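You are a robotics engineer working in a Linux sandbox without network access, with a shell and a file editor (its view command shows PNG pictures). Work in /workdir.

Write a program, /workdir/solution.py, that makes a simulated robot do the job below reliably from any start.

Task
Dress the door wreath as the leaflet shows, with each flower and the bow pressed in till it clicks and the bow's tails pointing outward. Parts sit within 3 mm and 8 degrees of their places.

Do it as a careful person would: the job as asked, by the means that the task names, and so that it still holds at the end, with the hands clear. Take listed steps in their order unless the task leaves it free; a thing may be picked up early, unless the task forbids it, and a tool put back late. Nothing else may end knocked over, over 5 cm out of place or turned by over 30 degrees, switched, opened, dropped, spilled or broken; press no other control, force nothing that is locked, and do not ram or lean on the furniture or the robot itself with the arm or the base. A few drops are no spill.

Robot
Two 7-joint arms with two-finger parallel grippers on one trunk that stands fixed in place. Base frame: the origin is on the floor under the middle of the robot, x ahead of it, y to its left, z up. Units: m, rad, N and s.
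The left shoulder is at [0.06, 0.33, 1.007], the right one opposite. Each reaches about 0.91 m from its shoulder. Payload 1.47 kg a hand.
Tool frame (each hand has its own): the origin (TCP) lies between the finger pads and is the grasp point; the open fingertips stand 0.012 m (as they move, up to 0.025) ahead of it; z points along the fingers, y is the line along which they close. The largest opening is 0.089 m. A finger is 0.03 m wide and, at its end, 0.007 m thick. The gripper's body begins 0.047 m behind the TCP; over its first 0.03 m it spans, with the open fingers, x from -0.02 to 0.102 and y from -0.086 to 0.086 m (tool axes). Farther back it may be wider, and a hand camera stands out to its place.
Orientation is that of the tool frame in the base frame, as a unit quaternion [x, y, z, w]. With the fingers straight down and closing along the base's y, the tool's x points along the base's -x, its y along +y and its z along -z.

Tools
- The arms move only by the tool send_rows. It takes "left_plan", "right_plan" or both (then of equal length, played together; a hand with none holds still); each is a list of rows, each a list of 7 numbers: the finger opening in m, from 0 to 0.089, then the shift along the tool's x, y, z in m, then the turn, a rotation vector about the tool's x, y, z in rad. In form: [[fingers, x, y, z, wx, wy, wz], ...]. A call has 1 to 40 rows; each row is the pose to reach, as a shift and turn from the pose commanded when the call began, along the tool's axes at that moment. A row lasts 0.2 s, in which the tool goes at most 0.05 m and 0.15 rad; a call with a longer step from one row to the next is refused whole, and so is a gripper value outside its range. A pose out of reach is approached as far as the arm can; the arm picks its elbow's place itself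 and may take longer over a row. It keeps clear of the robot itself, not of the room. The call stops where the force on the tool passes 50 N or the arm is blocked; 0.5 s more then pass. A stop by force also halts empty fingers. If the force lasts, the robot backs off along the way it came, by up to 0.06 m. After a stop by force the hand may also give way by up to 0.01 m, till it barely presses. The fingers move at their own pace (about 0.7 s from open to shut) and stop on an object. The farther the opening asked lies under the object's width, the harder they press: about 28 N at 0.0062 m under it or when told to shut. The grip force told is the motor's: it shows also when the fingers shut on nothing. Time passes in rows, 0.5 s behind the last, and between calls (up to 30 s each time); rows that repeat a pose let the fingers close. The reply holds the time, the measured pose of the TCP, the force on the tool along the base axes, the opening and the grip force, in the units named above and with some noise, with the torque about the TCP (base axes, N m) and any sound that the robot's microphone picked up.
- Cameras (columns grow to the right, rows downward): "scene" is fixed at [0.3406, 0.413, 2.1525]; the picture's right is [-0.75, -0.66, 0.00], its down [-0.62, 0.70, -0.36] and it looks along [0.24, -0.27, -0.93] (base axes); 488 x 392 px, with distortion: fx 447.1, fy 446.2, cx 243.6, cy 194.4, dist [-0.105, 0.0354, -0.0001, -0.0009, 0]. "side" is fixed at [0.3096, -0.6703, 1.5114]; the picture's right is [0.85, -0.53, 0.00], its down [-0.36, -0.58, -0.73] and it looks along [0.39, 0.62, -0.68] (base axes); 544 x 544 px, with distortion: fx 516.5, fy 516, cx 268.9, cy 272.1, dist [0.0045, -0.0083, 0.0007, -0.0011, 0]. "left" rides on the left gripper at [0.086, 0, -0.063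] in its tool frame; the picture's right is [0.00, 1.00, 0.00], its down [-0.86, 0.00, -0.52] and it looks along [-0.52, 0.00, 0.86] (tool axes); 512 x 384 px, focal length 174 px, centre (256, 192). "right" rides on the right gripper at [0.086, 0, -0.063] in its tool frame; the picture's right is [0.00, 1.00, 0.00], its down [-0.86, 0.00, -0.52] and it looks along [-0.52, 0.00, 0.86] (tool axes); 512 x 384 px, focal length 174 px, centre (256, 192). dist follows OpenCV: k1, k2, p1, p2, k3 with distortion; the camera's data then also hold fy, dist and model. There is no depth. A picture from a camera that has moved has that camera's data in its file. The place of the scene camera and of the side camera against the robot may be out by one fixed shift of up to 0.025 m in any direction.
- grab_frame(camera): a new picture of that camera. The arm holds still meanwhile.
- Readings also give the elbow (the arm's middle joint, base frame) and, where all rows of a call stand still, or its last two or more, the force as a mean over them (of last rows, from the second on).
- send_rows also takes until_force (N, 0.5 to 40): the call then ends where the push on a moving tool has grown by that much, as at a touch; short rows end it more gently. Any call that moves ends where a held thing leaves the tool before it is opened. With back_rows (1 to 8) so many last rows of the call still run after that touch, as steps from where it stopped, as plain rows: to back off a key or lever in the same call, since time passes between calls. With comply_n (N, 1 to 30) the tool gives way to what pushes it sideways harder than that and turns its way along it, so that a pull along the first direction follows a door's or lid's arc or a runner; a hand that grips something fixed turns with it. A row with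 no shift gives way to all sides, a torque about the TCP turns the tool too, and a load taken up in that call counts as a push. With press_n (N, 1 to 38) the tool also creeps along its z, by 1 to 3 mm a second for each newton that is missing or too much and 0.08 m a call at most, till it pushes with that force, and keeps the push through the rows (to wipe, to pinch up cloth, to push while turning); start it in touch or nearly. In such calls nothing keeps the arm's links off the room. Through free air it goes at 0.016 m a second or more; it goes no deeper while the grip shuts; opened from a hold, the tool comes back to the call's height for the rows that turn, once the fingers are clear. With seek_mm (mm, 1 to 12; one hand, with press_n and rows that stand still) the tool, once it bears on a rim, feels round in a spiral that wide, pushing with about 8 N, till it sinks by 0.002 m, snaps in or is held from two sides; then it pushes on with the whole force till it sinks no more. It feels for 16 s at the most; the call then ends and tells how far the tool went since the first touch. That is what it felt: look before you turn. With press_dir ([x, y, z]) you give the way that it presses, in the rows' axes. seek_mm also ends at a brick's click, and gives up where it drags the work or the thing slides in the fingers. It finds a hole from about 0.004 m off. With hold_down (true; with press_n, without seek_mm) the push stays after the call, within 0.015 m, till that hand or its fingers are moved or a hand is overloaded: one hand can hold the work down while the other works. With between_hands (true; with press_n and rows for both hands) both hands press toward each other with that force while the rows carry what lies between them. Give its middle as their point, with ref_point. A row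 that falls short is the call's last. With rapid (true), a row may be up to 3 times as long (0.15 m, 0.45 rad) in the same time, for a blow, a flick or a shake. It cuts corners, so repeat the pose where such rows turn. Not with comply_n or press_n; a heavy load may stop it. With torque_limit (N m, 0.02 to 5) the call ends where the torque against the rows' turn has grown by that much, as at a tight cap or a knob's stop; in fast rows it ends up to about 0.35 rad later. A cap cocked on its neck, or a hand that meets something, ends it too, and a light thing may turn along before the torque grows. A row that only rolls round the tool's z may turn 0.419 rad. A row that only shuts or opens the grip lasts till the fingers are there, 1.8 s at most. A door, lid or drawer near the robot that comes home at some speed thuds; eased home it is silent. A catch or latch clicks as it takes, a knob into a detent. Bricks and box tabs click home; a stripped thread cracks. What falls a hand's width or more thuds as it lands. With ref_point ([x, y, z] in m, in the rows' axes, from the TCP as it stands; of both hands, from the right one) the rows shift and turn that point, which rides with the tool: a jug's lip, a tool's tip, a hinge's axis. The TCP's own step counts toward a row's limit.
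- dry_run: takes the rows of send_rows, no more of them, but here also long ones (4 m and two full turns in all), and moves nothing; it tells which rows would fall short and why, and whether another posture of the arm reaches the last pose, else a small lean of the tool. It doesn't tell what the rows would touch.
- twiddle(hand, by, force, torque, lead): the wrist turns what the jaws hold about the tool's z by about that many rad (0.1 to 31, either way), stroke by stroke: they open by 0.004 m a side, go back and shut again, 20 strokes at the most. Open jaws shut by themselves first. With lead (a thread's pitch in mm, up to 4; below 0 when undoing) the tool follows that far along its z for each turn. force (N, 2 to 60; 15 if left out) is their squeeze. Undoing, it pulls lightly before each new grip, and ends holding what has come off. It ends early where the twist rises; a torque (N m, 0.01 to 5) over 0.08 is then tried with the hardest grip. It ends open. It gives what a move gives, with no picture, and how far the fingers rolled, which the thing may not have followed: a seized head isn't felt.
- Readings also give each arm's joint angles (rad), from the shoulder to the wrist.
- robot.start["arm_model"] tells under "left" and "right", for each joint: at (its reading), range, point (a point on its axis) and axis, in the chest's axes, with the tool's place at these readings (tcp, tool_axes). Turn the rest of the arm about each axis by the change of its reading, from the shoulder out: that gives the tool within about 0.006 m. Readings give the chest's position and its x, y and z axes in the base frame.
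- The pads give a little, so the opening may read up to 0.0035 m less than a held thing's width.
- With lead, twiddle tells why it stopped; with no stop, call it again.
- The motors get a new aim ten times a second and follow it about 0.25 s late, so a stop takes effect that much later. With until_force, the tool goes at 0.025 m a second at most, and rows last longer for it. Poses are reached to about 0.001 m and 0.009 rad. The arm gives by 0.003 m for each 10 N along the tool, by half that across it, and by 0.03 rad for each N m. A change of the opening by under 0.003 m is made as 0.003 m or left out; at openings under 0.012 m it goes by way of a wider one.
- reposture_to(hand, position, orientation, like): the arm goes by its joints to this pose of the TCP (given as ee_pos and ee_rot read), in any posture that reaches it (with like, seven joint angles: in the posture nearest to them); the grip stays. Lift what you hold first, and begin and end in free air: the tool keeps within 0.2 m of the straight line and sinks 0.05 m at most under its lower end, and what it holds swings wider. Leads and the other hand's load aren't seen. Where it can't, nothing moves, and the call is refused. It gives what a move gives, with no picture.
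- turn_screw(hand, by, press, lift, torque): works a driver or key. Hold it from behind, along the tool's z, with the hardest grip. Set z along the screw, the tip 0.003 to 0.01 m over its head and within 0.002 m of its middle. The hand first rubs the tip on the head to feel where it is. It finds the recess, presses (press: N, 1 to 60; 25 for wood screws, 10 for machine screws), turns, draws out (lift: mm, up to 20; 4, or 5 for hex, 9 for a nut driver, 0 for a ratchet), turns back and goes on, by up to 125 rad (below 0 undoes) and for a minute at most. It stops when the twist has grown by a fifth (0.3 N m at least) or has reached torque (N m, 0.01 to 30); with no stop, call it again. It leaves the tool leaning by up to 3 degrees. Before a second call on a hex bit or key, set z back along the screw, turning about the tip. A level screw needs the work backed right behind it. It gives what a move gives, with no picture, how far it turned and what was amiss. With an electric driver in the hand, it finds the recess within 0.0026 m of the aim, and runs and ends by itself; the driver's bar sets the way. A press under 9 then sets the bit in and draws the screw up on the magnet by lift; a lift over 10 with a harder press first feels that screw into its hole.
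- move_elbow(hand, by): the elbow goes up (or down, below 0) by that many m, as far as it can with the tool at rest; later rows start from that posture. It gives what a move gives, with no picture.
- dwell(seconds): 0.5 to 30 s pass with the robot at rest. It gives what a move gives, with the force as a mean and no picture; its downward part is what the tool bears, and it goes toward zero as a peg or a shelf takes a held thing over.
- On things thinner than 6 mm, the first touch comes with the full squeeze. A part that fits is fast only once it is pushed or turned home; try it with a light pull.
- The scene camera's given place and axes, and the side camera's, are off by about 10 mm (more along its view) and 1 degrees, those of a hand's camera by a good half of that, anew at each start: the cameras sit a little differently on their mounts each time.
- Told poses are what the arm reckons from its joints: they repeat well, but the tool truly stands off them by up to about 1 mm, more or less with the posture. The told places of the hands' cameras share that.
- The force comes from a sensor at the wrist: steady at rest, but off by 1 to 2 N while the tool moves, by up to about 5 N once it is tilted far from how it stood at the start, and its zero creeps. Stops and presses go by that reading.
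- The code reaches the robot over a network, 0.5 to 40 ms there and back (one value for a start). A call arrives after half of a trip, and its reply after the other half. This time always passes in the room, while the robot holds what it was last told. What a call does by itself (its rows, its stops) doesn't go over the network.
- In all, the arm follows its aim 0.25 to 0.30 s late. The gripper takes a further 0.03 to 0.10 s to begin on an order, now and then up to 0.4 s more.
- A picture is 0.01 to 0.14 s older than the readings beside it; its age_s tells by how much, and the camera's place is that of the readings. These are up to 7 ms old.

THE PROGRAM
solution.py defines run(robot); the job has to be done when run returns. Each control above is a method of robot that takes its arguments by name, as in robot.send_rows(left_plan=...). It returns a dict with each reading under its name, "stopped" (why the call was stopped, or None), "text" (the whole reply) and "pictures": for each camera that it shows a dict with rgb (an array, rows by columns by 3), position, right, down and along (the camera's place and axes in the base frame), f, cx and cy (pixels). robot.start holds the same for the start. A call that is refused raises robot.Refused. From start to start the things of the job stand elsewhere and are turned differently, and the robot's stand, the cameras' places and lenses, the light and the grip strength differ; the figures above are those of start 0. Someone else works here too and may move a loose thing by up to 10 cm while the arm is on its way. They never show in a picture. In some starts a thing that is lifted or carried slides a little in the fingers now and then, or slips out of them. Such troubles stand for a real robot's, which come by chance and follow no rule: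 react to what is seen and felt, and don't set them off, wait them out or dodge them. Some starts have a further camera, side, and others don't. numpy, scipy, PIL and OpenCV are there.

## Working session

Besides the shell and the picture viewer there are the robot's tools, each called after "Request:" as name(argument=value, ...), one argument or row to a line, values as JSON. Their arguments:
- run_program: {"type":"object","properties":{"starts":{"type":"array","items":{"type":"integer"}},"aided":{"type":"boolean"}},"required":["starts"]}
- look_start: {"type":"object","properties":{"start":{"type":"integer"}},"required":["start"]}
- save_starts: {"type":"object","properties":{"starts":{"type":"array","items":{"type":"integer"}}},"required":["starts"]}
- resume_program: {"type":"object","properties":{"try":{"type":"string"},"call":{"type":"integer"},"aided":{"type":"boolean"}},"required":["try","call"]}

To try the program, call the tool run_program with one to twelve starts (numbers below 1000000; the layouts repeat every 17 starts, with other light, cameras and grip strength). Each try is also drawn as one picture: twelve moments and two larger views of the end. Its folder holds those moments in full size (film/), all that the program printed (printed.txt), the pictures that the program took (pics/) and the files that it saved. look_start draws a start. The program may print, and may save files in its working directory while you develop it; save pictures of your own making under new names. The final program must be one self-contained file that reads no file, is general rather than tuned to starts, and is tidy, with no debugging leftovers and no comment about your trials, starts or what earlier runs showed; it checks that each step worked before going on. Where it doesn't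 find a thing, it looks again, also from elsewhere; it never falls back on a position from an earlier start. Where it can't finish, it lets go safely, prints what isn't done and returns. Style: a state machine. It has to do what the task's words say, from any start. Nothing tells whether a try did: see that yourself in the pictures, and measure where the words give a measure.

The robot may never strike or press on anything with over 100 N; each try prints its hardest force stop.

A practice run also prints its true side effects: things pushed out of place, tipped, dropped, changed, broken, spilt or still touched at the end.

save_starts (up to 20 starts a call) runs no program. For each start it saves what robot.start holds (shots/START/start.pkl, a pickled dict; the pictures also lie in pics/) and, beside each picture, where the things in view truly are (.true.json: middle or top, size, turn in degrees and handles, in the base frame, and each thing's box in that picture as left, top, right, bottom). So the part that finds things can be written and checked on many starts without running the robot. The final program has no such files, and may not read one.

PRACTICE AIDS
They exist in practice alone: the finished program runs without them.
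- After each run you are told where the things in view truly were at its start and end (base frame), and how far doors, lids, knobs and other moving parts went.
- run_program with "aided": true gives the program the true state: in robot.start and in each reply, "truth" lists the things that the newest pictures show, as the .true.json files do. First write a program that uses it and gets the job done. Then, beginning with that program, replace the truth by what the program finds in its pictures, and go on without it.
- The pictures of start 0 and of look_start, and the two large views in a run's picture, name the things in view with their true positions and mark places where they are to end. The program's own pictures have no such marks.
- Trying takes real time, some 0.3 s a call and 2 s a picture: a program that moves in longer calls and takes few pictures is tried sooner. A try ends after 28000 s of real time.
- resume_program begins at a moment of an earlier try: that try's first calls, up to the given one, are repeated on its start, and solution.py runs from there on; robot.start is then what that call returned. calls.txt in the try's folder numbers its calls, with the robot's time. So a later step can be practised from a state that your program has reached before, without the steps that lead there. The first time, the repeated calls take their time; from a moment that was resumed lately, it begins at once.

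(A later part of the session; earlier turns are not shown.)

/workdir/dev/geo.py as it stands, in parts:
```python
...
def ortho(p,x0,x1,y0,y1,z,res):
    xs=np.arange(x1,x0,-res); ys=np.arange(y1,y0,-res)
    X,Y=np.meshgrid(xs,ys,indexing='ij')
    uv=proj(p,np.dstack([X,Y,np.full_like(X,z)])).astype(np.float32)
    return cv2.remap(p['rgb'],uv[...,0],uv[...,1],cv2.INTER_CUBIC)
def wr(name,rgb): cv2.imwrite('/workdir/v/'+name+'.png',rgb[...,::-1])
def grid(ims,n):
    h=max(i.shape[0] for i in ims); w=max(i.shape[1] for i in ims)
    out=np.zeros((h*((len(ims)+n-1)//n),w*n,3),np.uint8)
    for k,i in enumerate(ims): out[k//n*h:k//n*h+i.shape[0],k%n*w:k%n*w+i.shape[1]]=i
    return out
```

```bash
cd /workdir; cut -c1-420 runs/008_start11/printed.txt | head -12; cd dev;  python3 -c "
from geo import *
L=pickle.load(open('../runs/008_start11/log.pkl','rb'))
ims=[]
for l in L:
    p=l['pic']
    if l['tag'] in('bow','bowgrip','bowgrip2'):
        ims.append(ortho(p,0.559-.05,0.559+.05,-0.421-.05,-0.421+.05,0.772,0.00025))
    elif l['tag']=='bowside': ims.append(cv2.resize(p['rgb'][0:160,176:336],(400,400),interpolation=cv2.INTER_CUBIC))
    elif l['tag']=='w': ims.append(ortho(p,0.5,0.86,-0.13,0.23,0.768,0.0009))
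    elif l['cam']=='scene': ims.append(p['rgb'][:,:400])
wr('a',grid(ims,5))"
```

```text
48.5>47.9:0.0 45.4>46.4:2.9 42.3>45.6:10.9
('blue ribbon bow', [0.558, -0.418, 0.759], 24.0, 1)
[0.792, 0.347, -0.504, 2.316, 1.937, 0.956, -2.517] [0.1782, 0.2459, 1.267]
('blue ribbon bow', [0.561, -0.429, 0.75], 21.0, 33)
60.7>61.2:0.0 57.6>59.7:5.8 54.5>59.2:14.1
('blue ribbon bow', [0.562, -0.429, 0.751], 21.0, 33)
0.0128 (array([ 0.1527, -0.1448,  0.3   ]), array([ 0.2166, -0.1369,  0.095 ])) [0.073, 1.199, -0.721, 0.771, 0.688, 1.34, -0.222] every row is in reach
0.0131 (array([ 0.1434, -0.3311, -0.3   ]), array([ 0.044 ,  0.5018, -0.2739])) [0.056, 1.379, -0.67, 0.712, 0.946, 0.534, -0.349] every row is in reach
0.0094 (array([-0.0579, -0.2577,  1.    ]), array([-0.491 , -0.1445, -0.2863])) [0.028, 1.457, -0.597, 0.642, 1.014, 0.304, -0.442] every row is in reach
0.0057 (array([-0.5985,  0.3317,  0.3   ]), array([ 0.0258, -0.0372,  0.222 ])) [-0.012, 1.524, -0.546, 0.541, 1.037, 0.222, -0.49] every row is in reach
0.0004 (array([0.2411, 0.8224, 0.    ]), array([-0.1102, -0.1786,  0.1409])) [-0.155, 1.618, -0.14, 0.389, 0.314, 0.089, -0.171] every row is in reach
-0.0045 (array([-4.5593,  1.1157,  0.2   ]), array([-0.0685, -0.1828,  0.2967])) [-0.188, 1.621, -0.035, 0.38, 0.093, 0.089, -0.059] right hand would fall short: row 1 (row 1: the arm is stretched; short by 0.005 m and 0.0 rad; no clear posture reaches the last pose from here)
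```

View /workdir/v/a.png

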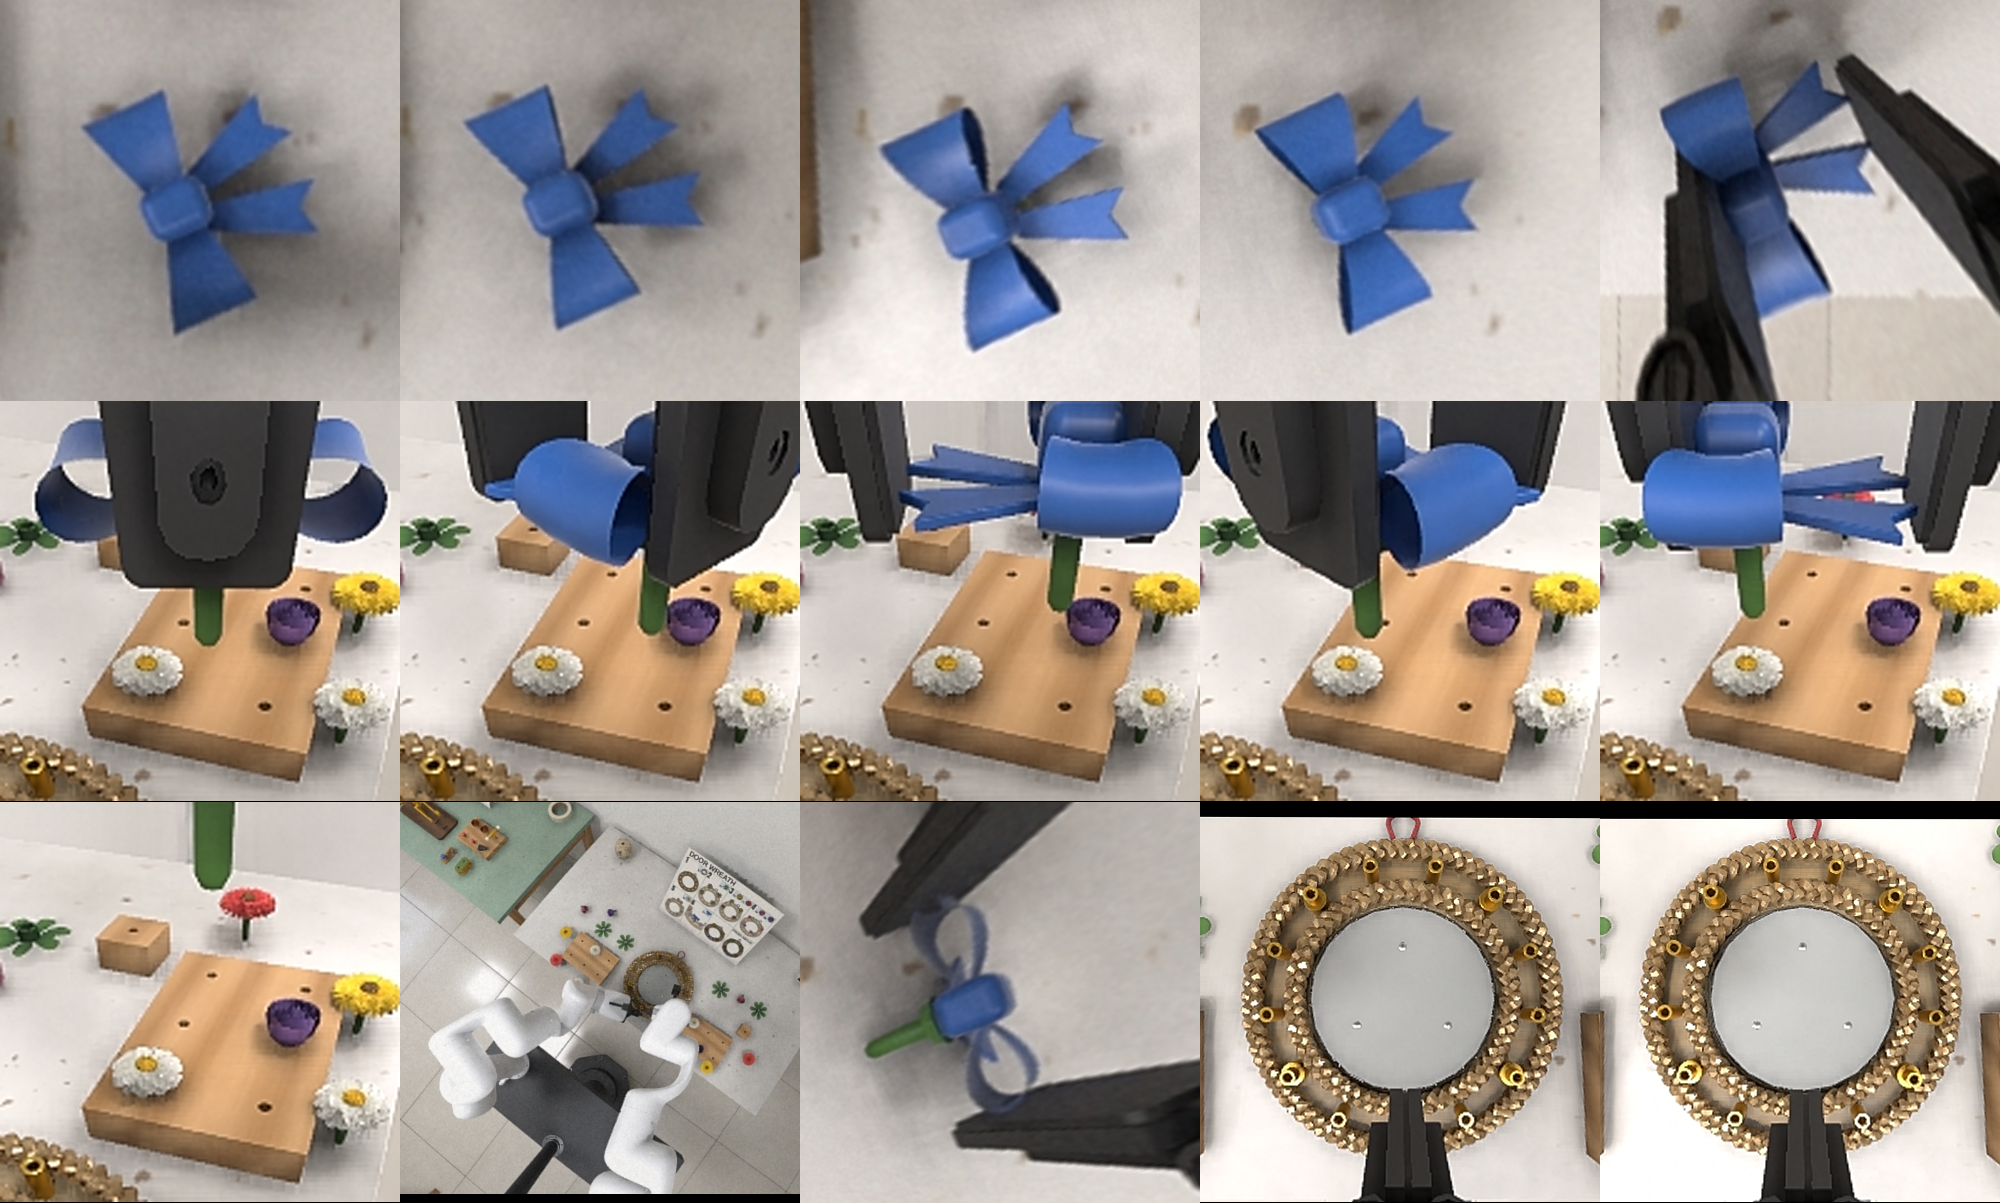

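```bash
cd /workdir && ls -la . dev runs shots/0 shots/0/pics
```

```text
.:
total 48
drwxr-xr-x  8 agent agent 4096 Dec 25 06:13 .
drwxr-xr-x 22 root  root  4096 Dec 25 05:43 ..
drwxr-xr-x  2 agent agent 4096 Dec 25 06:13 dev
drwxr-xr-x  2 agent agent 4096 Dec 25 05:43 pics
drwxr-xr-x 14 agent agent 4096 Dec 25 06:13 runs
drwxr-xr-x 19 agent agent 4096 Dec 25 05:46 shots
-rw-r--r--  1 agent agent 6709 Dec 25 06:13 solution.py
drwxr-xr-x  3 agent agent 4096 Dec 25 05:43 start0
-rw-r--r--  1 agent agent  585 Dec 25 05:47 summ.py
drwxr-xr-x  2 agent agent 4096 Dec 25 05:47 v

dev:
total 52
drwxr-xr-x 2 agent agent 4096 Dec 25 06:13 .
drwxr-xr-x 8 agent agent 4096 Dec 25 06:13 ..
-rw-r--r-- 1 agent agent 3671 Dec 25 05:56 base.py
-rw-r--r-- 1 agent agent 2539 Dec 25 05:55 cal0.py
-rw-r--r-- 1 agent agent  447 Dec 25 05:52 dist.py
-rw-r--r-- 1 agent agent  868 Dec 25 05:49 e1.py
-rw-r--r-- 1 agent agent 1778 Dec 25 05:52 e2.py
-rw-r--r-- 1 agent agent 1962 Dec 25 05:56 e3.py
-rw-r--r-- 1 agent agent 2648 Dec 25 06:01 e4.py
-rw-r--r-- 1 agent agent 1329 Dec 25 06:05 e5.py
-rw-r--r-- 1 agent agent 3038 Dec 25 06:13 e6.py
-rw-r--r-- 1 agent agent 1658 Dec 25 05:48 geo.py
-rw-r--r-- 1 agent agent  608 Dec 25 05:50 kin0.py

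runs:
total 56
drwxr-xr-x 14 agent agent 4096 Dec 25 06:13 .
drwxr-xr-x  8 agent agent 4096 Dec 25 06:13 ..
drwxr-xr-x  3 agent agent 4096 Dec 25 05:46 002_start1
drwxr-xr-x  4 agent agent 4096 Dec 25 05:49 003_start0
drwxr-xr-x  4 agent agent 4096 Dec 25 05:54 004_start0
drwxr-xr-x  4 agent agent 4096 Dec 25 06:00 005_start0
drwxr-xr-x  4 agent agent 4096 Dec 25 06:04 006_start0
drwxr-xr-x  4 agent agent 4096 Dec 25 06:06 007_start0
drwxr-xr-x  4 agent agent 4096 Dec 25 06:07 007_start11
drwxr-xr-x  4 agent agent 4096 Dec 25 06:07 007_start16
drwxr-xr-x  4 agent agent 4096 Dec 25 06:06 007_start26
drwxr-xr-x  4 agent agent 4096 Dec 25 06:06 007_start5
drwxr-xr-x  4 agent agent 4096 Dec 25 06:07 007_start7
drwxr-xr-x  4 agent agent 4096 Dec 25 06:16 008_start11

shots/0:
total 2600
drwxr-xr-x  3 agent agent    4096 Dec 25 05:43 .
drwxr-xr-x 19 agent agent    4096 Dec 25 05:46 ..
drwxr-xr-x  2 agent agent    4096 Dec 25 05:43 pics
-rw-r--r--  1 agent agent 2646623 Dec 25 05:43 start.pkl

shots/0/pics:
total 1316
drwxr-xr-x 2 agent agent   4096 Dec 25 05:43 .
drwxr-xr-x 3 agent agent   4096 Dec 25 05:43 ..
-rw-r--r-- 1 agent agent    194 Jan  1  1970 000_left.json
-rw-r--r-- 1 agent agent 302874 Jan  1  1970 000_left.png
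-rw-r--r-- 1 agent agent   2663 Jan  1  1970 000_left.true.json
-rw-r--r-- 1 agent agent    196 Jan  1  1970 000_right.json
-rw-r--r-- 1 agent agent 306064 Jan  1  1970 000_right.png
-rw-r--r-- 1 agent agent   2816 Jan  1  1970 000_right.true.json
-rw-r--r-- 1 agent agent    277 Jan  1  1970 000_scene.json
-rw-r--r-- 1 agent agent 278062 Jan  1  1970 000_scene.png
-rw-r--r-- 1 agent agent   2814 Jan  1  1970 000_scene.true.json
-rw-r--r-- 1 agent agent    277 Jan  1  1970 000_side.json
-rw-r--r-- 1 agent agent 416002 Jan  1  1970 000_side.png
-rw-r--r-- 1 agent agent   2845 Jan  1  1970 000_side.true.json
```

```bash
cd /workdir && cat dev/base.py dev/geo.py dev/cal0.py
```

```text
import time, pickle
import numpy as np
from scipy.spatial.transform import Rotation as Rot
np.set_printoptions(precision=4, suppress=True, linewidth=160)
DOWN = np.diag([-1.0, 1.0, -1.0])
def Rz(a): return Rot.from_rotvec([0,0,a]).as_matrix()
def Ry(a): return Rot.from_rotvec([0,a,0]).as_matrix()
def Rx(a): return Rot.from_rotvec([a,0,0]).as_matrix()
rad=np.radians
class Bot:
    def __init__(s, robot):
        s.r=robot; s.last=robot.start; s.gap={'left':0.089,'right':0.089}; s.log=[]
    def pose(s,h):
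        return np.array(s.last[h+'_ee_pos']), Rot.from_quat(s.last[h+'_ee_rot']).as_matrix()
    def rows(s,h,p,R,gap,step=0.04,astep=0.12,hold=0):
        p0,R0=s.pose(h)
        d=R0.T@(np.array(p)-p0); w=Rot.from_matrix(R0.T@R).as_rotvec()
        n=int(max(1,np.ceil(np.linalg.norm(d)/step),np.ceil(np.linalg.norm(w)/astep)))
        return [[gap,*(d*min(1,k/n)).tolist(),*(w*min(1,k/n)).tolist()] for k in range(1,n+1+hold)]
    def send(s,h,rows,**kw):
        t=time.time()
        s.last=s.r.send_rows(**{h+'_plan':rows},**kw)
        s.dt=time.time()-t
        if s.last['stopped'] and 'as much as was asked' not in s.last['stopped']: print('STOPPED',s.last['stopped'])
        return s.last
    def move(s,h,p,R=None,gap=None,step=0.04,astep=0.12,hold=0,**kw):
        if R is None: R=s.pose(h)[1]
        if gap is None: gap=s.gap[h]
        s.gap[h]=gap
        return s.send(h,s.rows(h,p,R,gap,step,astep,hold),**kw)
    def err(s,h,p,R):
        p0,R0=s.pose(h); return (p0-p)*1000, np.degrees(Rot.from_matrix(R0@R.T).as_rotvec())
    def grab(s,c,tag=''):
        t=time.time()
        r=s.r.grab_frame(camera=c)
        pic=r['pictures'][c]
        s.log.append(dict(tag=tag,cam=c,pic=pic,read={k:v for k,v in s.last.items() if k!='pictures'},truth=r.get('truth')))
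        return r
    def save(s,name='log.pkl'):
        pickle.dump(s.log,open(name,'wb'))
    def show(s,h,tag=''):
        l=s.last
        print(tag,'t',l['time_s'],'pos',l[h+'_ee_pos'],'F',l[h+'_contact_force'],'T',l[h+'_torque'],'gap',l[h+'_finger_gap'],'gf',l[h+'_grasp_force'],[x for x in l['text'].split('\n') if not x.startswith(('left_','right_','chest','time_s','left joints','right joints','truth'))])
def cam_pose(target,dist,yaw,pitch):
    """tool pose so the camera looks at target from dist; pitch = tool tilt about its y"""
    R=Rz(yaw)@DOWN@Ry(pitch)
    along=R@np.array([-0.517,0,0.856])
    c=np.array(target)-along*dist
    return c-R@np.array([0.086,0,-0.063]),R
SH={'left':np.array([0.06,0.33,1.007]),'right':np.array([0.06,-0.33,1.007])}
FWD=np.diag([1.0,-1.0,-1.0])   # tool down, camera away from the robot
def azim(h,p): d=np.array(p)-SH[h]; return np.arctan2(d[1],d[0])
def ori(az,pitch=0.0): return Rz(az)@FWD@Ry(pitch)
def slack(h,p,R):
    z=R[:,2]; v=np.array(p)-0.2468*z-SH[h]; a=v@z; r=np.linalg.norm(v-a*z)
    return 0.6488-np.hypot(a,r-0.076)
def goto(b,h,p,R,gap=None,n=2,**kw):
    b.move(h,p,R,gap,**kw)
    for i in range(n):
        e,w=b.err(h,p,R)
        if np.linalg.norm(e)<0.3 and np.linalg.norm(w)<0.2: break
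        b.move(h,p,R,gap,hold=1)
def flip(b,h):
    s=-1 if b.last[h+'_joint angles'][6]*(1 if h=='left' else -1)<0 else 1
    s=-np.sign(b.last[h+'_joint angles'][6])*(-1 if h=='left' else 1)
    b.send(h,[[b.gap[h],0,0,0,0,0,s*np.pi*k/8] for k in range(1,9)])

def tip(g): return np.interp(g,[0,0.02,0.035,0.045,0.055,0.07,0.089],[0.0244,0.0252,0.0245,0.0234,0.022,0.0187,0.0121])
def truth(r,near,name=''):
    t=[t for t in (r.get('truth') or []) if name in t['name']]
    if not t: return None
    t=min(t,key=lambda t:np.linalg.norm(np.array(t['centre'])-near)); return t['name'],t['centre'],t['yaw'],t['tilt']
import numpy as np, cv2, pickle
np.set_printoptions(precision=4, suppress=True, linewidth=160)
def axes(p): return np.array([p['right'],p['down'],p['along']],float)
def ray(p,uv):
    K=np.array([[p['f'],0,p['cx']],[0,p.get('fy',p['f']),p['cy']],[0,0,1]])
    n=cv2.undistortPoints(np.array(uv,float).reshape(-1,1,2),K,np.array(p.get('dist',np.zeros(5)),float)).reshape(-1,2)
    d=np.c_[n,np.ones(len(n))]@axes(p)
    return d/np.linalg.norm(d,axis=1,keepdims=True)
def hit(p,uv,z):
    d=ray(p,uv); c=np.array(p['position']); return c+d*((z-c[2])/d[:,2])[:,None]
def tri(obs):
    A=0;b=0
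    for p,uv in obs:
        d=ray(p,[uv])[0]; M=np.eye(3)-np.outer(d,d); A=A+M; b=b+M@np.array(p['position'])
    return np.linalg.solve(A,b)
def proj(p,X):
    c=(np.asarray(X,float)-np.array(p['position']))@axes(p).T
    x=c[...,0]/c[...,2]; y=c[...,1]/c[...,2]
    if 'dist' in p:
        k1,k2,p1,p2,k3=p['dist']; r=x*x+y*y; g=1+k1*r+k2*r*r+k3*r**3
        x,y=x*g+2*p1*x*y+p2*(r+2*x*x),y*g+p1*(r+2*y*y)+2*p2*x*y
    return np.stack([x*p['f']+p['cx'],y*p.get('fy',p['f'])+p['cy']],-1)
def ortho(p,x0,x1,y0,y1,z,res):
    xs=np.arange(x1,x0,-res); ys=np.arange(y1,y0,-res)
    X,Y=np.meshgrid(xs,ys,indexing='ij')
    uv=proj(p,np.dstack([X,Y,np.full_like(X,z)])).astype(np.float32)
    return cv2.remap(p['rgb'],uv[...,0],uv[...,1],cv2.INTER_CUBIC)
def wr(name,rgb): cv2.imwrite('/workdir/v/'+name+'.png',rgb[...,::-1])
def grid(ims,n):
    h=max(i.shape[0] for i in ims); w=max(i.shape[1] for i in ims)
    out=np.zeros((h*((len(ims)+n-1)//n),w*n,3),np.uint8)
    for k,i in enumerate(ims): out[k//n*h:k//n*h+i.shape[0],k%n*w:k%n*w+i.shape[1]]=i
    return out
from geo import *
from scipy.spatial.transform import Rotation as Rot
from scipy.optimize import least_squares
L=pickle.load(open('../runs/004_start0/log.pkl','rb'))
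pics=[l['pic'] for l in L[8:15]]
def corr(p,e):
    q=dict(p); A=axes(p); B=Rot.from_rotvec(e[3:6]).as_matrix().T@A
    q['right'],q['down'],q['along']=B; q['position']=np.array(p['position'])+e[:3]@A; q['f']=p['f']*(1+e[6]); q['dist']=[e[7],0,0,0,0]; return q
res=0.0004
yy,xx=np.mgrid[-20:21,-20:21]*res; rr=np.hypot(xx,yy)
from scipy.special import erf
st=lambda r0: 0.5+0.5*erf((rr-r0)/0.0008)
ring=st(0.0037)*(1-st(0.0064)); hole=1-st(0.0034); out=st(0.0068)*(1-st(0.0082))
T=(ring/ring.sum()-0.6*hole/hole.sum()-0.4*out/out.sum()).astype(np.float32)
def find(p,X,w):
    n=int(w/res)+20
    im=ortho(p,X[0]-n*res-res/2,X[0]+n*res,X[1]-n*res-res/2,X[1]+n*res,X[2],res).astype(np.float32)
    y=0.5*(im[...,0]+im[...,1])-0.7*im[...,2]
    s=cv2.matchTemplate(y,T,cv2.TM_CCORR)
    i,j=np.unravel_index(s.argmax(),s.shape)
    if min(i,j)==0 or i==s.shape[0]-1 or j==s.shape[1]-1: return None,0,im
    di=0.5*(s[i-1,j]-s[i+1,j])/(s[i-1,j]-2*s[i,j]+s[i+1,j]); dj=0.5*(s[i,j-1]-s[i,j+1])/(s[i,j-1]-2*s[i,j]+s[i,j+1])
    P=np.array([X[0]+(n-20-i-di)*res,X[1]+(n-20-j-dj)*res,X[2]])
    return proj(p,P),s[i,j],im
def sock(w,k): a=w[2]+np.pi+k*2*np.pi/13; return np.array([w[0]+w[3]*np.cos(a),w[1]+w[3]*np.sin(a),w[4]])
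e=np.zeros(8); w=np.array([0.67,0.05,0,0.123,0.772])
for it,win in enumerate([0.009,0.004,0.002]):
    obs=[];ims=[]
    for i,p in enumerate(pics):
        q=corr(p,e)
        for k in range(13):
            X=sock(w,k); uv=proj(q,X)
            if not(10<uv[0]<502 and 10<uv[1]<374): ims.append(np.zeros((10,10,3),np.uint8)); continue
            uv,s,im=find(q,X,win); ims.append(cv2.resize(im.astype(np.uint8),None,fx=2.5,fy=2.5))
            if s>25: obs.append((i,k,uv,s))
    def f(x): 
        qs=[corr(p,x[:8]) for p in pics]
        return np.r_[np.concatenate([proj(qs[i],sock(x[8:],k))-uv for i,k,uv,s in obs])]
    r=least_squares(f,np.r_[e,w],loss='soft_l1',f_scale=0.3,x_scale=0.001); e=r.x[:8];w=r.x[8:]
    d=r.fun.reshape(-1,2); print(len(obs),e,w,np.median(np.hypot(*d.T)),np.hypot(*d.T).max())
print(np.sqrt(np.diag(np.linalg.inv(r.jac.T@r.jac)))*0.3*1000)
for k in range(13):
    o=[(corr(pics[i],e),uv) for i,kk,uv,s in obs if kk==k]
    X=tri(o); print(k,len(o),(X-sock(w,k))*1000,np.round([s for i,kk,uv,s in obs if kk==k]))
for i in range(7): print(i,np.mean([d[n] for n,o in enumerate(obs) if o[0]==i],0))
wr('a',grid(ims,13))
```

```bash
cd /workdir && cat dev/e6.py dev/e3.py dev/e4.py summ.py; cat shots/0/pics/000_scene.true.json | head -c 1200
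```

```text
def run(robot):
    b=Bot(robot); h='right'
    flip(b,'left'); flip(b,'right')
    goto(b,'left',[0.45,0.35,0.95],ori(0)); goto(b,'right',[0.45,-0.35,0.95],ori(0))
    c=np.array([0.559,-0.421,0.772])
    for d,az,pit in [(0.13,0,31),(0.11,60,31),(0.12,-70,0),(0.12,100,0)]:
        R=ori(rad(az),rad(pit)); cam=c-R@np.array([-0.4,0,0.916])*d; p=cam-R@np.array([0.086,0,-0.063]); p[2]=max(p[2],0.81)
        goto(b,h,p,R); b.grab(h,'bow')
    def squeeze(g0,g1):
        out=[]
        for g in np.arange(g0,g1,-0.0031):
            r=b.send(h,[[g,0,0,0,0,0,0]]*3); b.gap[h]=g
            out.append('%.1f>%.1f:%.1f%s'%(g*1000,r[h+'_finger_gap']*1000,r[h+'_grasp_force'],'*' if 'heard' in r['text'] else ''))
            if r[h+'_grasp_force']>6: break
        print(' '.join(out[-3:]))
    R=ori(rad(24)); goto(b,h,[*c[:2],0.84],R,0.075); goto(b,h,[*c[:2],0.783],R); squeeze(0.064,0.04); r=b.grab(h,'bowgrip'); print(truth(r,c,'bow'))
    p0=b.pose(h)[0]
    goto(b,h,[*c[:2],0.9],R)
    Ro=ori(rad(-70),rad(62)); S=np.array([0.56,-0.05,0.88]); 
    goto(b,'left',S-Ro[:,2]*0.14-Ro@np.array([0.086,0,-0.063]),Ro,0.0); print(b.last['left_joint angles'],b.last['left_elbow'])
    for az,dz in [(20,0),(65,0),(110,0),(-25,0),(-70,0),(20,0.03)]:
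        goto(b,h,S+[0,0,0.04+dz],ori(rad(az))); b.grab('left','bowside')
    b.grab('scene')
    goto(b,h,[*c[:2],0.9],R); goto(b,'left',[0.45,0.35,0.95],ori(0))
    goto(b,h,p0+[0,0,0.02],R); b.move(h,p0+[0,0,-0.002],R,step=0.002,until_force=2); b.move(h,b.pose(h)[0],R,0.075,hold=3)
    goto(b,h,[*c[:2],0.84],R); r=b.grab(h,'x'); print(truth(r,c,'bow'))
    R=ori(rad(24+90)); goto(b,h,[*c[:2],0.84],R,0.075); goto(b,h,[*c[:2],0.785],R); squeeze(0.07,0.005); r=b.grab(h,'bowgrip2'); print(truth(r,c,'bow'))
    b.move(h,b.pose(h)[0],R,0.075,hold=3); goto(b,h,[*c[:2],0.9],R)
    # reach
    for d,pit,z in [(0.71,0,0.81),(0.85,40,0.81),(0.87,50,0.81),(0.878,55,0.81),(0.885,60,0.81),(0.89,60,0.81)]:
        p=np.array([0.06+d*np.cos(-0.2),-0.33+d*np.sin(-0.2),z]); R=ori(-0.2,rad(pit))
        dr=robot.dry_run(right_plan=b.rows(h,p,R,0.03))
        goto(b,h,p,R,0.03); print(round(slack(h,p,R),4),b.err(h,p,R),b.last['right_joint angles'],dr['text'][:300])
    print(dr.keys())
    goto(b,h,[0.45,-0.35,0.95],ori(0))
    # wreath: friction drag on a socket top, then a push
    h='left'; C=np.array([0.679,0.051]); R=ori(0)
    goto(b,h,[0.62,0.05,0.9],ori(0,rad(20)),0.0); b.grab(h,'w')
    def arc(a0,a1,z,r=0.12,**kw):
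        p0,R0=b.pose(h); P=lambda a:np.array([C[0]+r*np.cos(a),C[1]+r*np.sin(a),0])
        n=int(abs(a1-a0)/0.04)+1
        b.send(h,[[0,*(R0.T@(P(a)-P(a0))).tolist(),0,0,0] for a in np.linspace(a0,a1,n+1)[1:]],**kw); b.show(h,'arc')
    goto(b,h,[0.559,0.051,0.81],R); b.move(h,[0.559,0.051,0.78],R,step=0.002,until_force=2); b.show(h,'top')
    b.send(h,[[0,0,0,0.0015,0,0,0]]*2); b.show(h,'press')
    arc(np.pi,np.pi-0.25,0); arc(np.pi-0.25,np.pi-0.5,0)
    b.move(h,b.pose(h)[0]+[0,0,0.04]); goto(b,h,[0.62,0.05,0.9],ori(0,rad(20))); b.grab(h,'w')
    b.save()
def run(robot):
    b=Bot(robot); h='left'
    flip(b,'left'); flip(b,'right')
    Ro=np.array([[0,0,1.],[1,0,0],[0,1,0]]).T
    goto(b,'right',[0.45,-0.25,0.95],ori(rad(45),rad(40)))
    goto(b,'right',[0.50,-0.04,0.885],Ro); print(b.err('right',[0.50,-0.04,0.885],Ro),b.last['right_joint angles'])
    for name,xy,zt,w,az in [('gerbera',(0.653,0.537),0.762,0.052,20),('daisy',(0.636,0.35),0.767,0.044,0),('collar',(0.744,0.395),0.7445,0.024,0),('rose',(0.591,0.24),0.768,0.036,90)]:
        R=ori(rad(az)); g=w+0.014
        goto(b,h,[*xy,0.90],R,g); 
        goto(b,h,[*xy,0.83],R,g); b.grab(h,name+' above')
        goto(b,h,[*xy,zt+tip(w)+0.01],R,g); b.grab(h,name+' near')
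        b.move(h,[*xy,zt+tip(w)],R,step=0.003,until_force=2); b.show(h,name+' down')
        p0,_=b.pose(h)
        b.move(h,p0,R,w-0.008,hold=3); b.show(h,name+' grip'); r=b.grab(h,name+' grip'); print(truth(r,p0))
        b.move(h,p0+[0,0,0.04],R,step=0.01); b.show(h,'lift')
        goto(b,h,[*xy,1.0],R)
        goto(b,h,[0.5,0.2,1.0],ori(rad(90)))
        goto(b,h,[0.5,0.02,1.0],ori(rad(90))); r=b.grab('right',name+' side'); b.show(h,'shown'); print(truth(r,b.pose(h)[0]))
        goto(b,h,[0.5,0.02,1.04],ori(rad(90))); r=b.grab('right',name+' below')
        goto(b,h,[0.5,0.02,1.0],ori(rad(0))); r=b.grab('right',name+' side2'); b.grab(h,'own')
        goto(b,h,[0.5,0.2,1.0],ori(rad(0)))
        goto(b,h,[*xy,0.9],R)
        goto(b,h,p0+[0,0,0.03],R)
        b.move(h,p0+[0,0,-0.002],R,step=0.003,until_force=2); b.show(h,name+' back')
        b.move(h,b.pose(h)[0],R,g,hold=3)
        goto(b,h,[*xy,0.90],R,g); r=b.grab(h,'put'); print(truth(r,p0))
    goto(b,h,[0.55,0.25,0.93],ori(rad(0)),0.089); b.grab('right','hand'); 
    goto(b,h,[0.55,0.25,0.85],ori(rad(0)),0.089); b.grab('right','hand'); 
    goto(b,h,[0.55,0.25,0.85],ori(rad(90)),0.089); b.grab('right','hand'); 
    goto(b,h,[0.55,0.25,0.85],ori(rad(90)),0.04,hold=3); b.grab('right','hand'); 
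    b.save()
def sock(k): a=k*2*np.pi/13+np.pi/13+0.0016; return np.array([0.6786+0.12*np.cos(a),0.0511+0.12*np.sin(a)]),a
def run(robot):
    b=Bot(robot); h='left'
    flip(b,'left'); flip(b,'right')
    goto(b,'right',[0.45,-0.25,0.95],ori(rad(45),rad(0)))
    def pick(name,xy,zt,w,az,pit=0):
        R=ori(rad(az),rad(pit)); g=w+0.014
        goto(b,h,[*xy,0.88],R,g)
        goto(b,h,[*xy,zt+tip(w)+0.01],R,g)
        b.move(h,[*xy,zt+tip(w)],R,step=0.003,until_force=2)
        p0,_=b.pose(h)
        b.move(h,p0,R,w-0.012,hold=3); b.show(h,name+' grip')
        b.move(h,p0+[0,0,0.04],R,step=0.01)
        goto(b,h,[*xy,0.86],R)
        r=b.grab(h,name); print(truth(r,b.pose(h)[0],name),b.pose(h)[0])
    def probe(p,R,z0,z1,dz=0.001,name='',lim=35):
        goto(b,h,[*p,z0],R)
        for z in np.arange(z0-dz,z1,-dz):
            b.send(h,[[b.gap[h],0,0,dz,0,0,0]]*2); b.show(h,'  z')
            if b.last[h+'_contact_force'][2]>lim: break
        r=b.grab(h,name); print(truth(r,b.pose(h)[0],name),b.pose(h)[0])
    pick('collar',(0.744,0.395),0.7445,0.021,0)
    p,a=sock(4); R=ori(a-np.pi/2); goto(b,h,[*p,0.86],R); b.grab(h,'')
    probe(p,R,0.804,0.782,0.002,'collar',6)
    b.move(h,b.pose(h)[0],R,0.035,hold=3); goto(b,h,[*p,0.86],R); r=b.grab(h,''); print(truth(r,b.pose(h)[0],'collar'))
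    pick('gerbera',(0.653,0.537),0.760,0.051,20)
    goto(b,h,[*p,0.86],R); r=b.grab(h,''); print(truth(r,b.pose(h)[0],'gerb'),b.pose(h)[0])
    probe(p,R,0.818,0.785,0.0015,'gerbera')
    b.move(h,b.pose(h)[0]+[0,0,0.004],R,step=0.001,until_force=6); b.show(h,'pull')
    b.move(h,b.pose(h)[0],R,0.066,hold=3); goto(b,h,[*p,0.86],R); r=b.grab(h,''); print(truth(r,b.pose(h)[0],'gerb'))
    pick('daisy',(0.636,0.35),0.764,0.043,0)
    p,a=sock(3); R=ori(a-np.pi/2); goto(b,h,[*p,0.86],R)
    er=np.array([np.cos(a),np.sin(a)]); et=np.array([-er[1],er[0]])
    for off in [er*0.001,er*0.002,er*0.003,-er*0.001,-er*0.002,-er*0.003,er*0]:
        goto(b,h,[*(p+off),0.817],R); p1=b.pose(h)[0]
        b.move(h,p1+[0,0,-0.012],R,step=0.001,until_force=2); b.show(h,f'off {off}')
        b.move(h,p1,R,step=0.004)
    b.move(h,p1+[0,0,-0.03],R,step=0.001,until_force=2); b.show(h,f'in')
    r=b.grab(h,''); print(truth(r,b.pose(h)[0],'daisy'))
    b.move(h,b.pose(h)[0],R,0.055,hold=3); goto(b,h,[*p,0.86],R); r=b.grab(h,''); print(truth(r,b.pose(h)[0],'daisy'))
    b.move(h,b.pose(h)[0],R,0.0,hold=3)
    goto(b,h,[*p,0.83],R)
    b.move(h,[*p,0.80],R,step=0.001,until_force=2); b.show(h,f'touch')
    q=b.pose(h)[0]
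    probe(p,R,q[2],0.79,0.001,'daisy')
    goto(b,h,[*p,0.86],R,0.06); r=b.grab(h,''); print(truth(r,b.pose(h)[0],'daisy'))
    b.save()
import json,glob,sys
for s in range(17):
    th={}
    for f in glob.glob(f'shots/{s}/pics/*.true.json'):
        j=json.load(open(f))
        for t in j['things']:
            th[(t['name'],tuple(t.get('centre',t.get('top',[0]))))]=t
        ex=[k for k in j if k not in('time_s','things')]
        if ex: print(ex)
    print('---',s,len(th))
    for k in sorted(th):
        t=th[k]; print('  ',t['name'],t.get('centre'),'yaw',t.get('yaw'),'tilt',t.get('tilt'),t.get('foot_top_z'),{a:b for a,b in t.items() if a not in('name','centre','yaw','tilt','foot_top_z','box','size')} or '')
{"time_s": 0.0, "things": [{"name": "leaf collar", "centre": [0.744, 0.395, 0.745], "size": [0.078, 0.074, 0.01], "yaw": -174.0, "tilt": 0, "foot_top_z": [0.74, 0.75], "box": [144, 266, 169, 290]}, {"name": "leaf collar", "centre": [0.805, 0.279, 0.745], "size": [0.078, 0.074, 0.01], "yaw": 67.0, "tilt": 0, "foot_top_z": [0.74, 0.75], "box": [157, 227, 181, 251]}, {"name": "leaf collar", "centre": [0.745, -0.165, 0.745], "size": [0.078, 0.074, 0.01], "yaw": -26.0, "tilt": 0, "foot_top_z": [0.74, 0.75], "box": [258, 148, 281, 168]}, {"name": "leaf collar", "centre": [0.745, -0.265, 0.745], "size": [0.078, 0.074, 0.01], "yaw": 4.0, "tilt": 0, "foot_top_z": [0.74, 0.75], "box": [277, 128, 299, 147]}, {"name": "blue ribbon bow", "centre": [0.857, -0.39, 0.759], "size": [0.06, 0.052, 0.038], "yaw": -55.0, "tilt": 0, "foot_top_z": [0.74, 0.778], "box": [278, 86, 293, 101]}, {"name": "purple paper rose", "centre": [0.495, -0.254, 0.752], "size": [0.036, 0.036, 0.044], "yaw": -128.0, "tilt": 63, "foot_top_z": [0.726, 0.778], "box": [335, 176, 348, 187]}, {"name": "red paper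 gerbera", "centre": [0.653, 0.537, 0.758], "size": [0.052, 0.051, 0.036], "yaw": 166.0, "tilt": 0, "foot_top_z": [0.7
```

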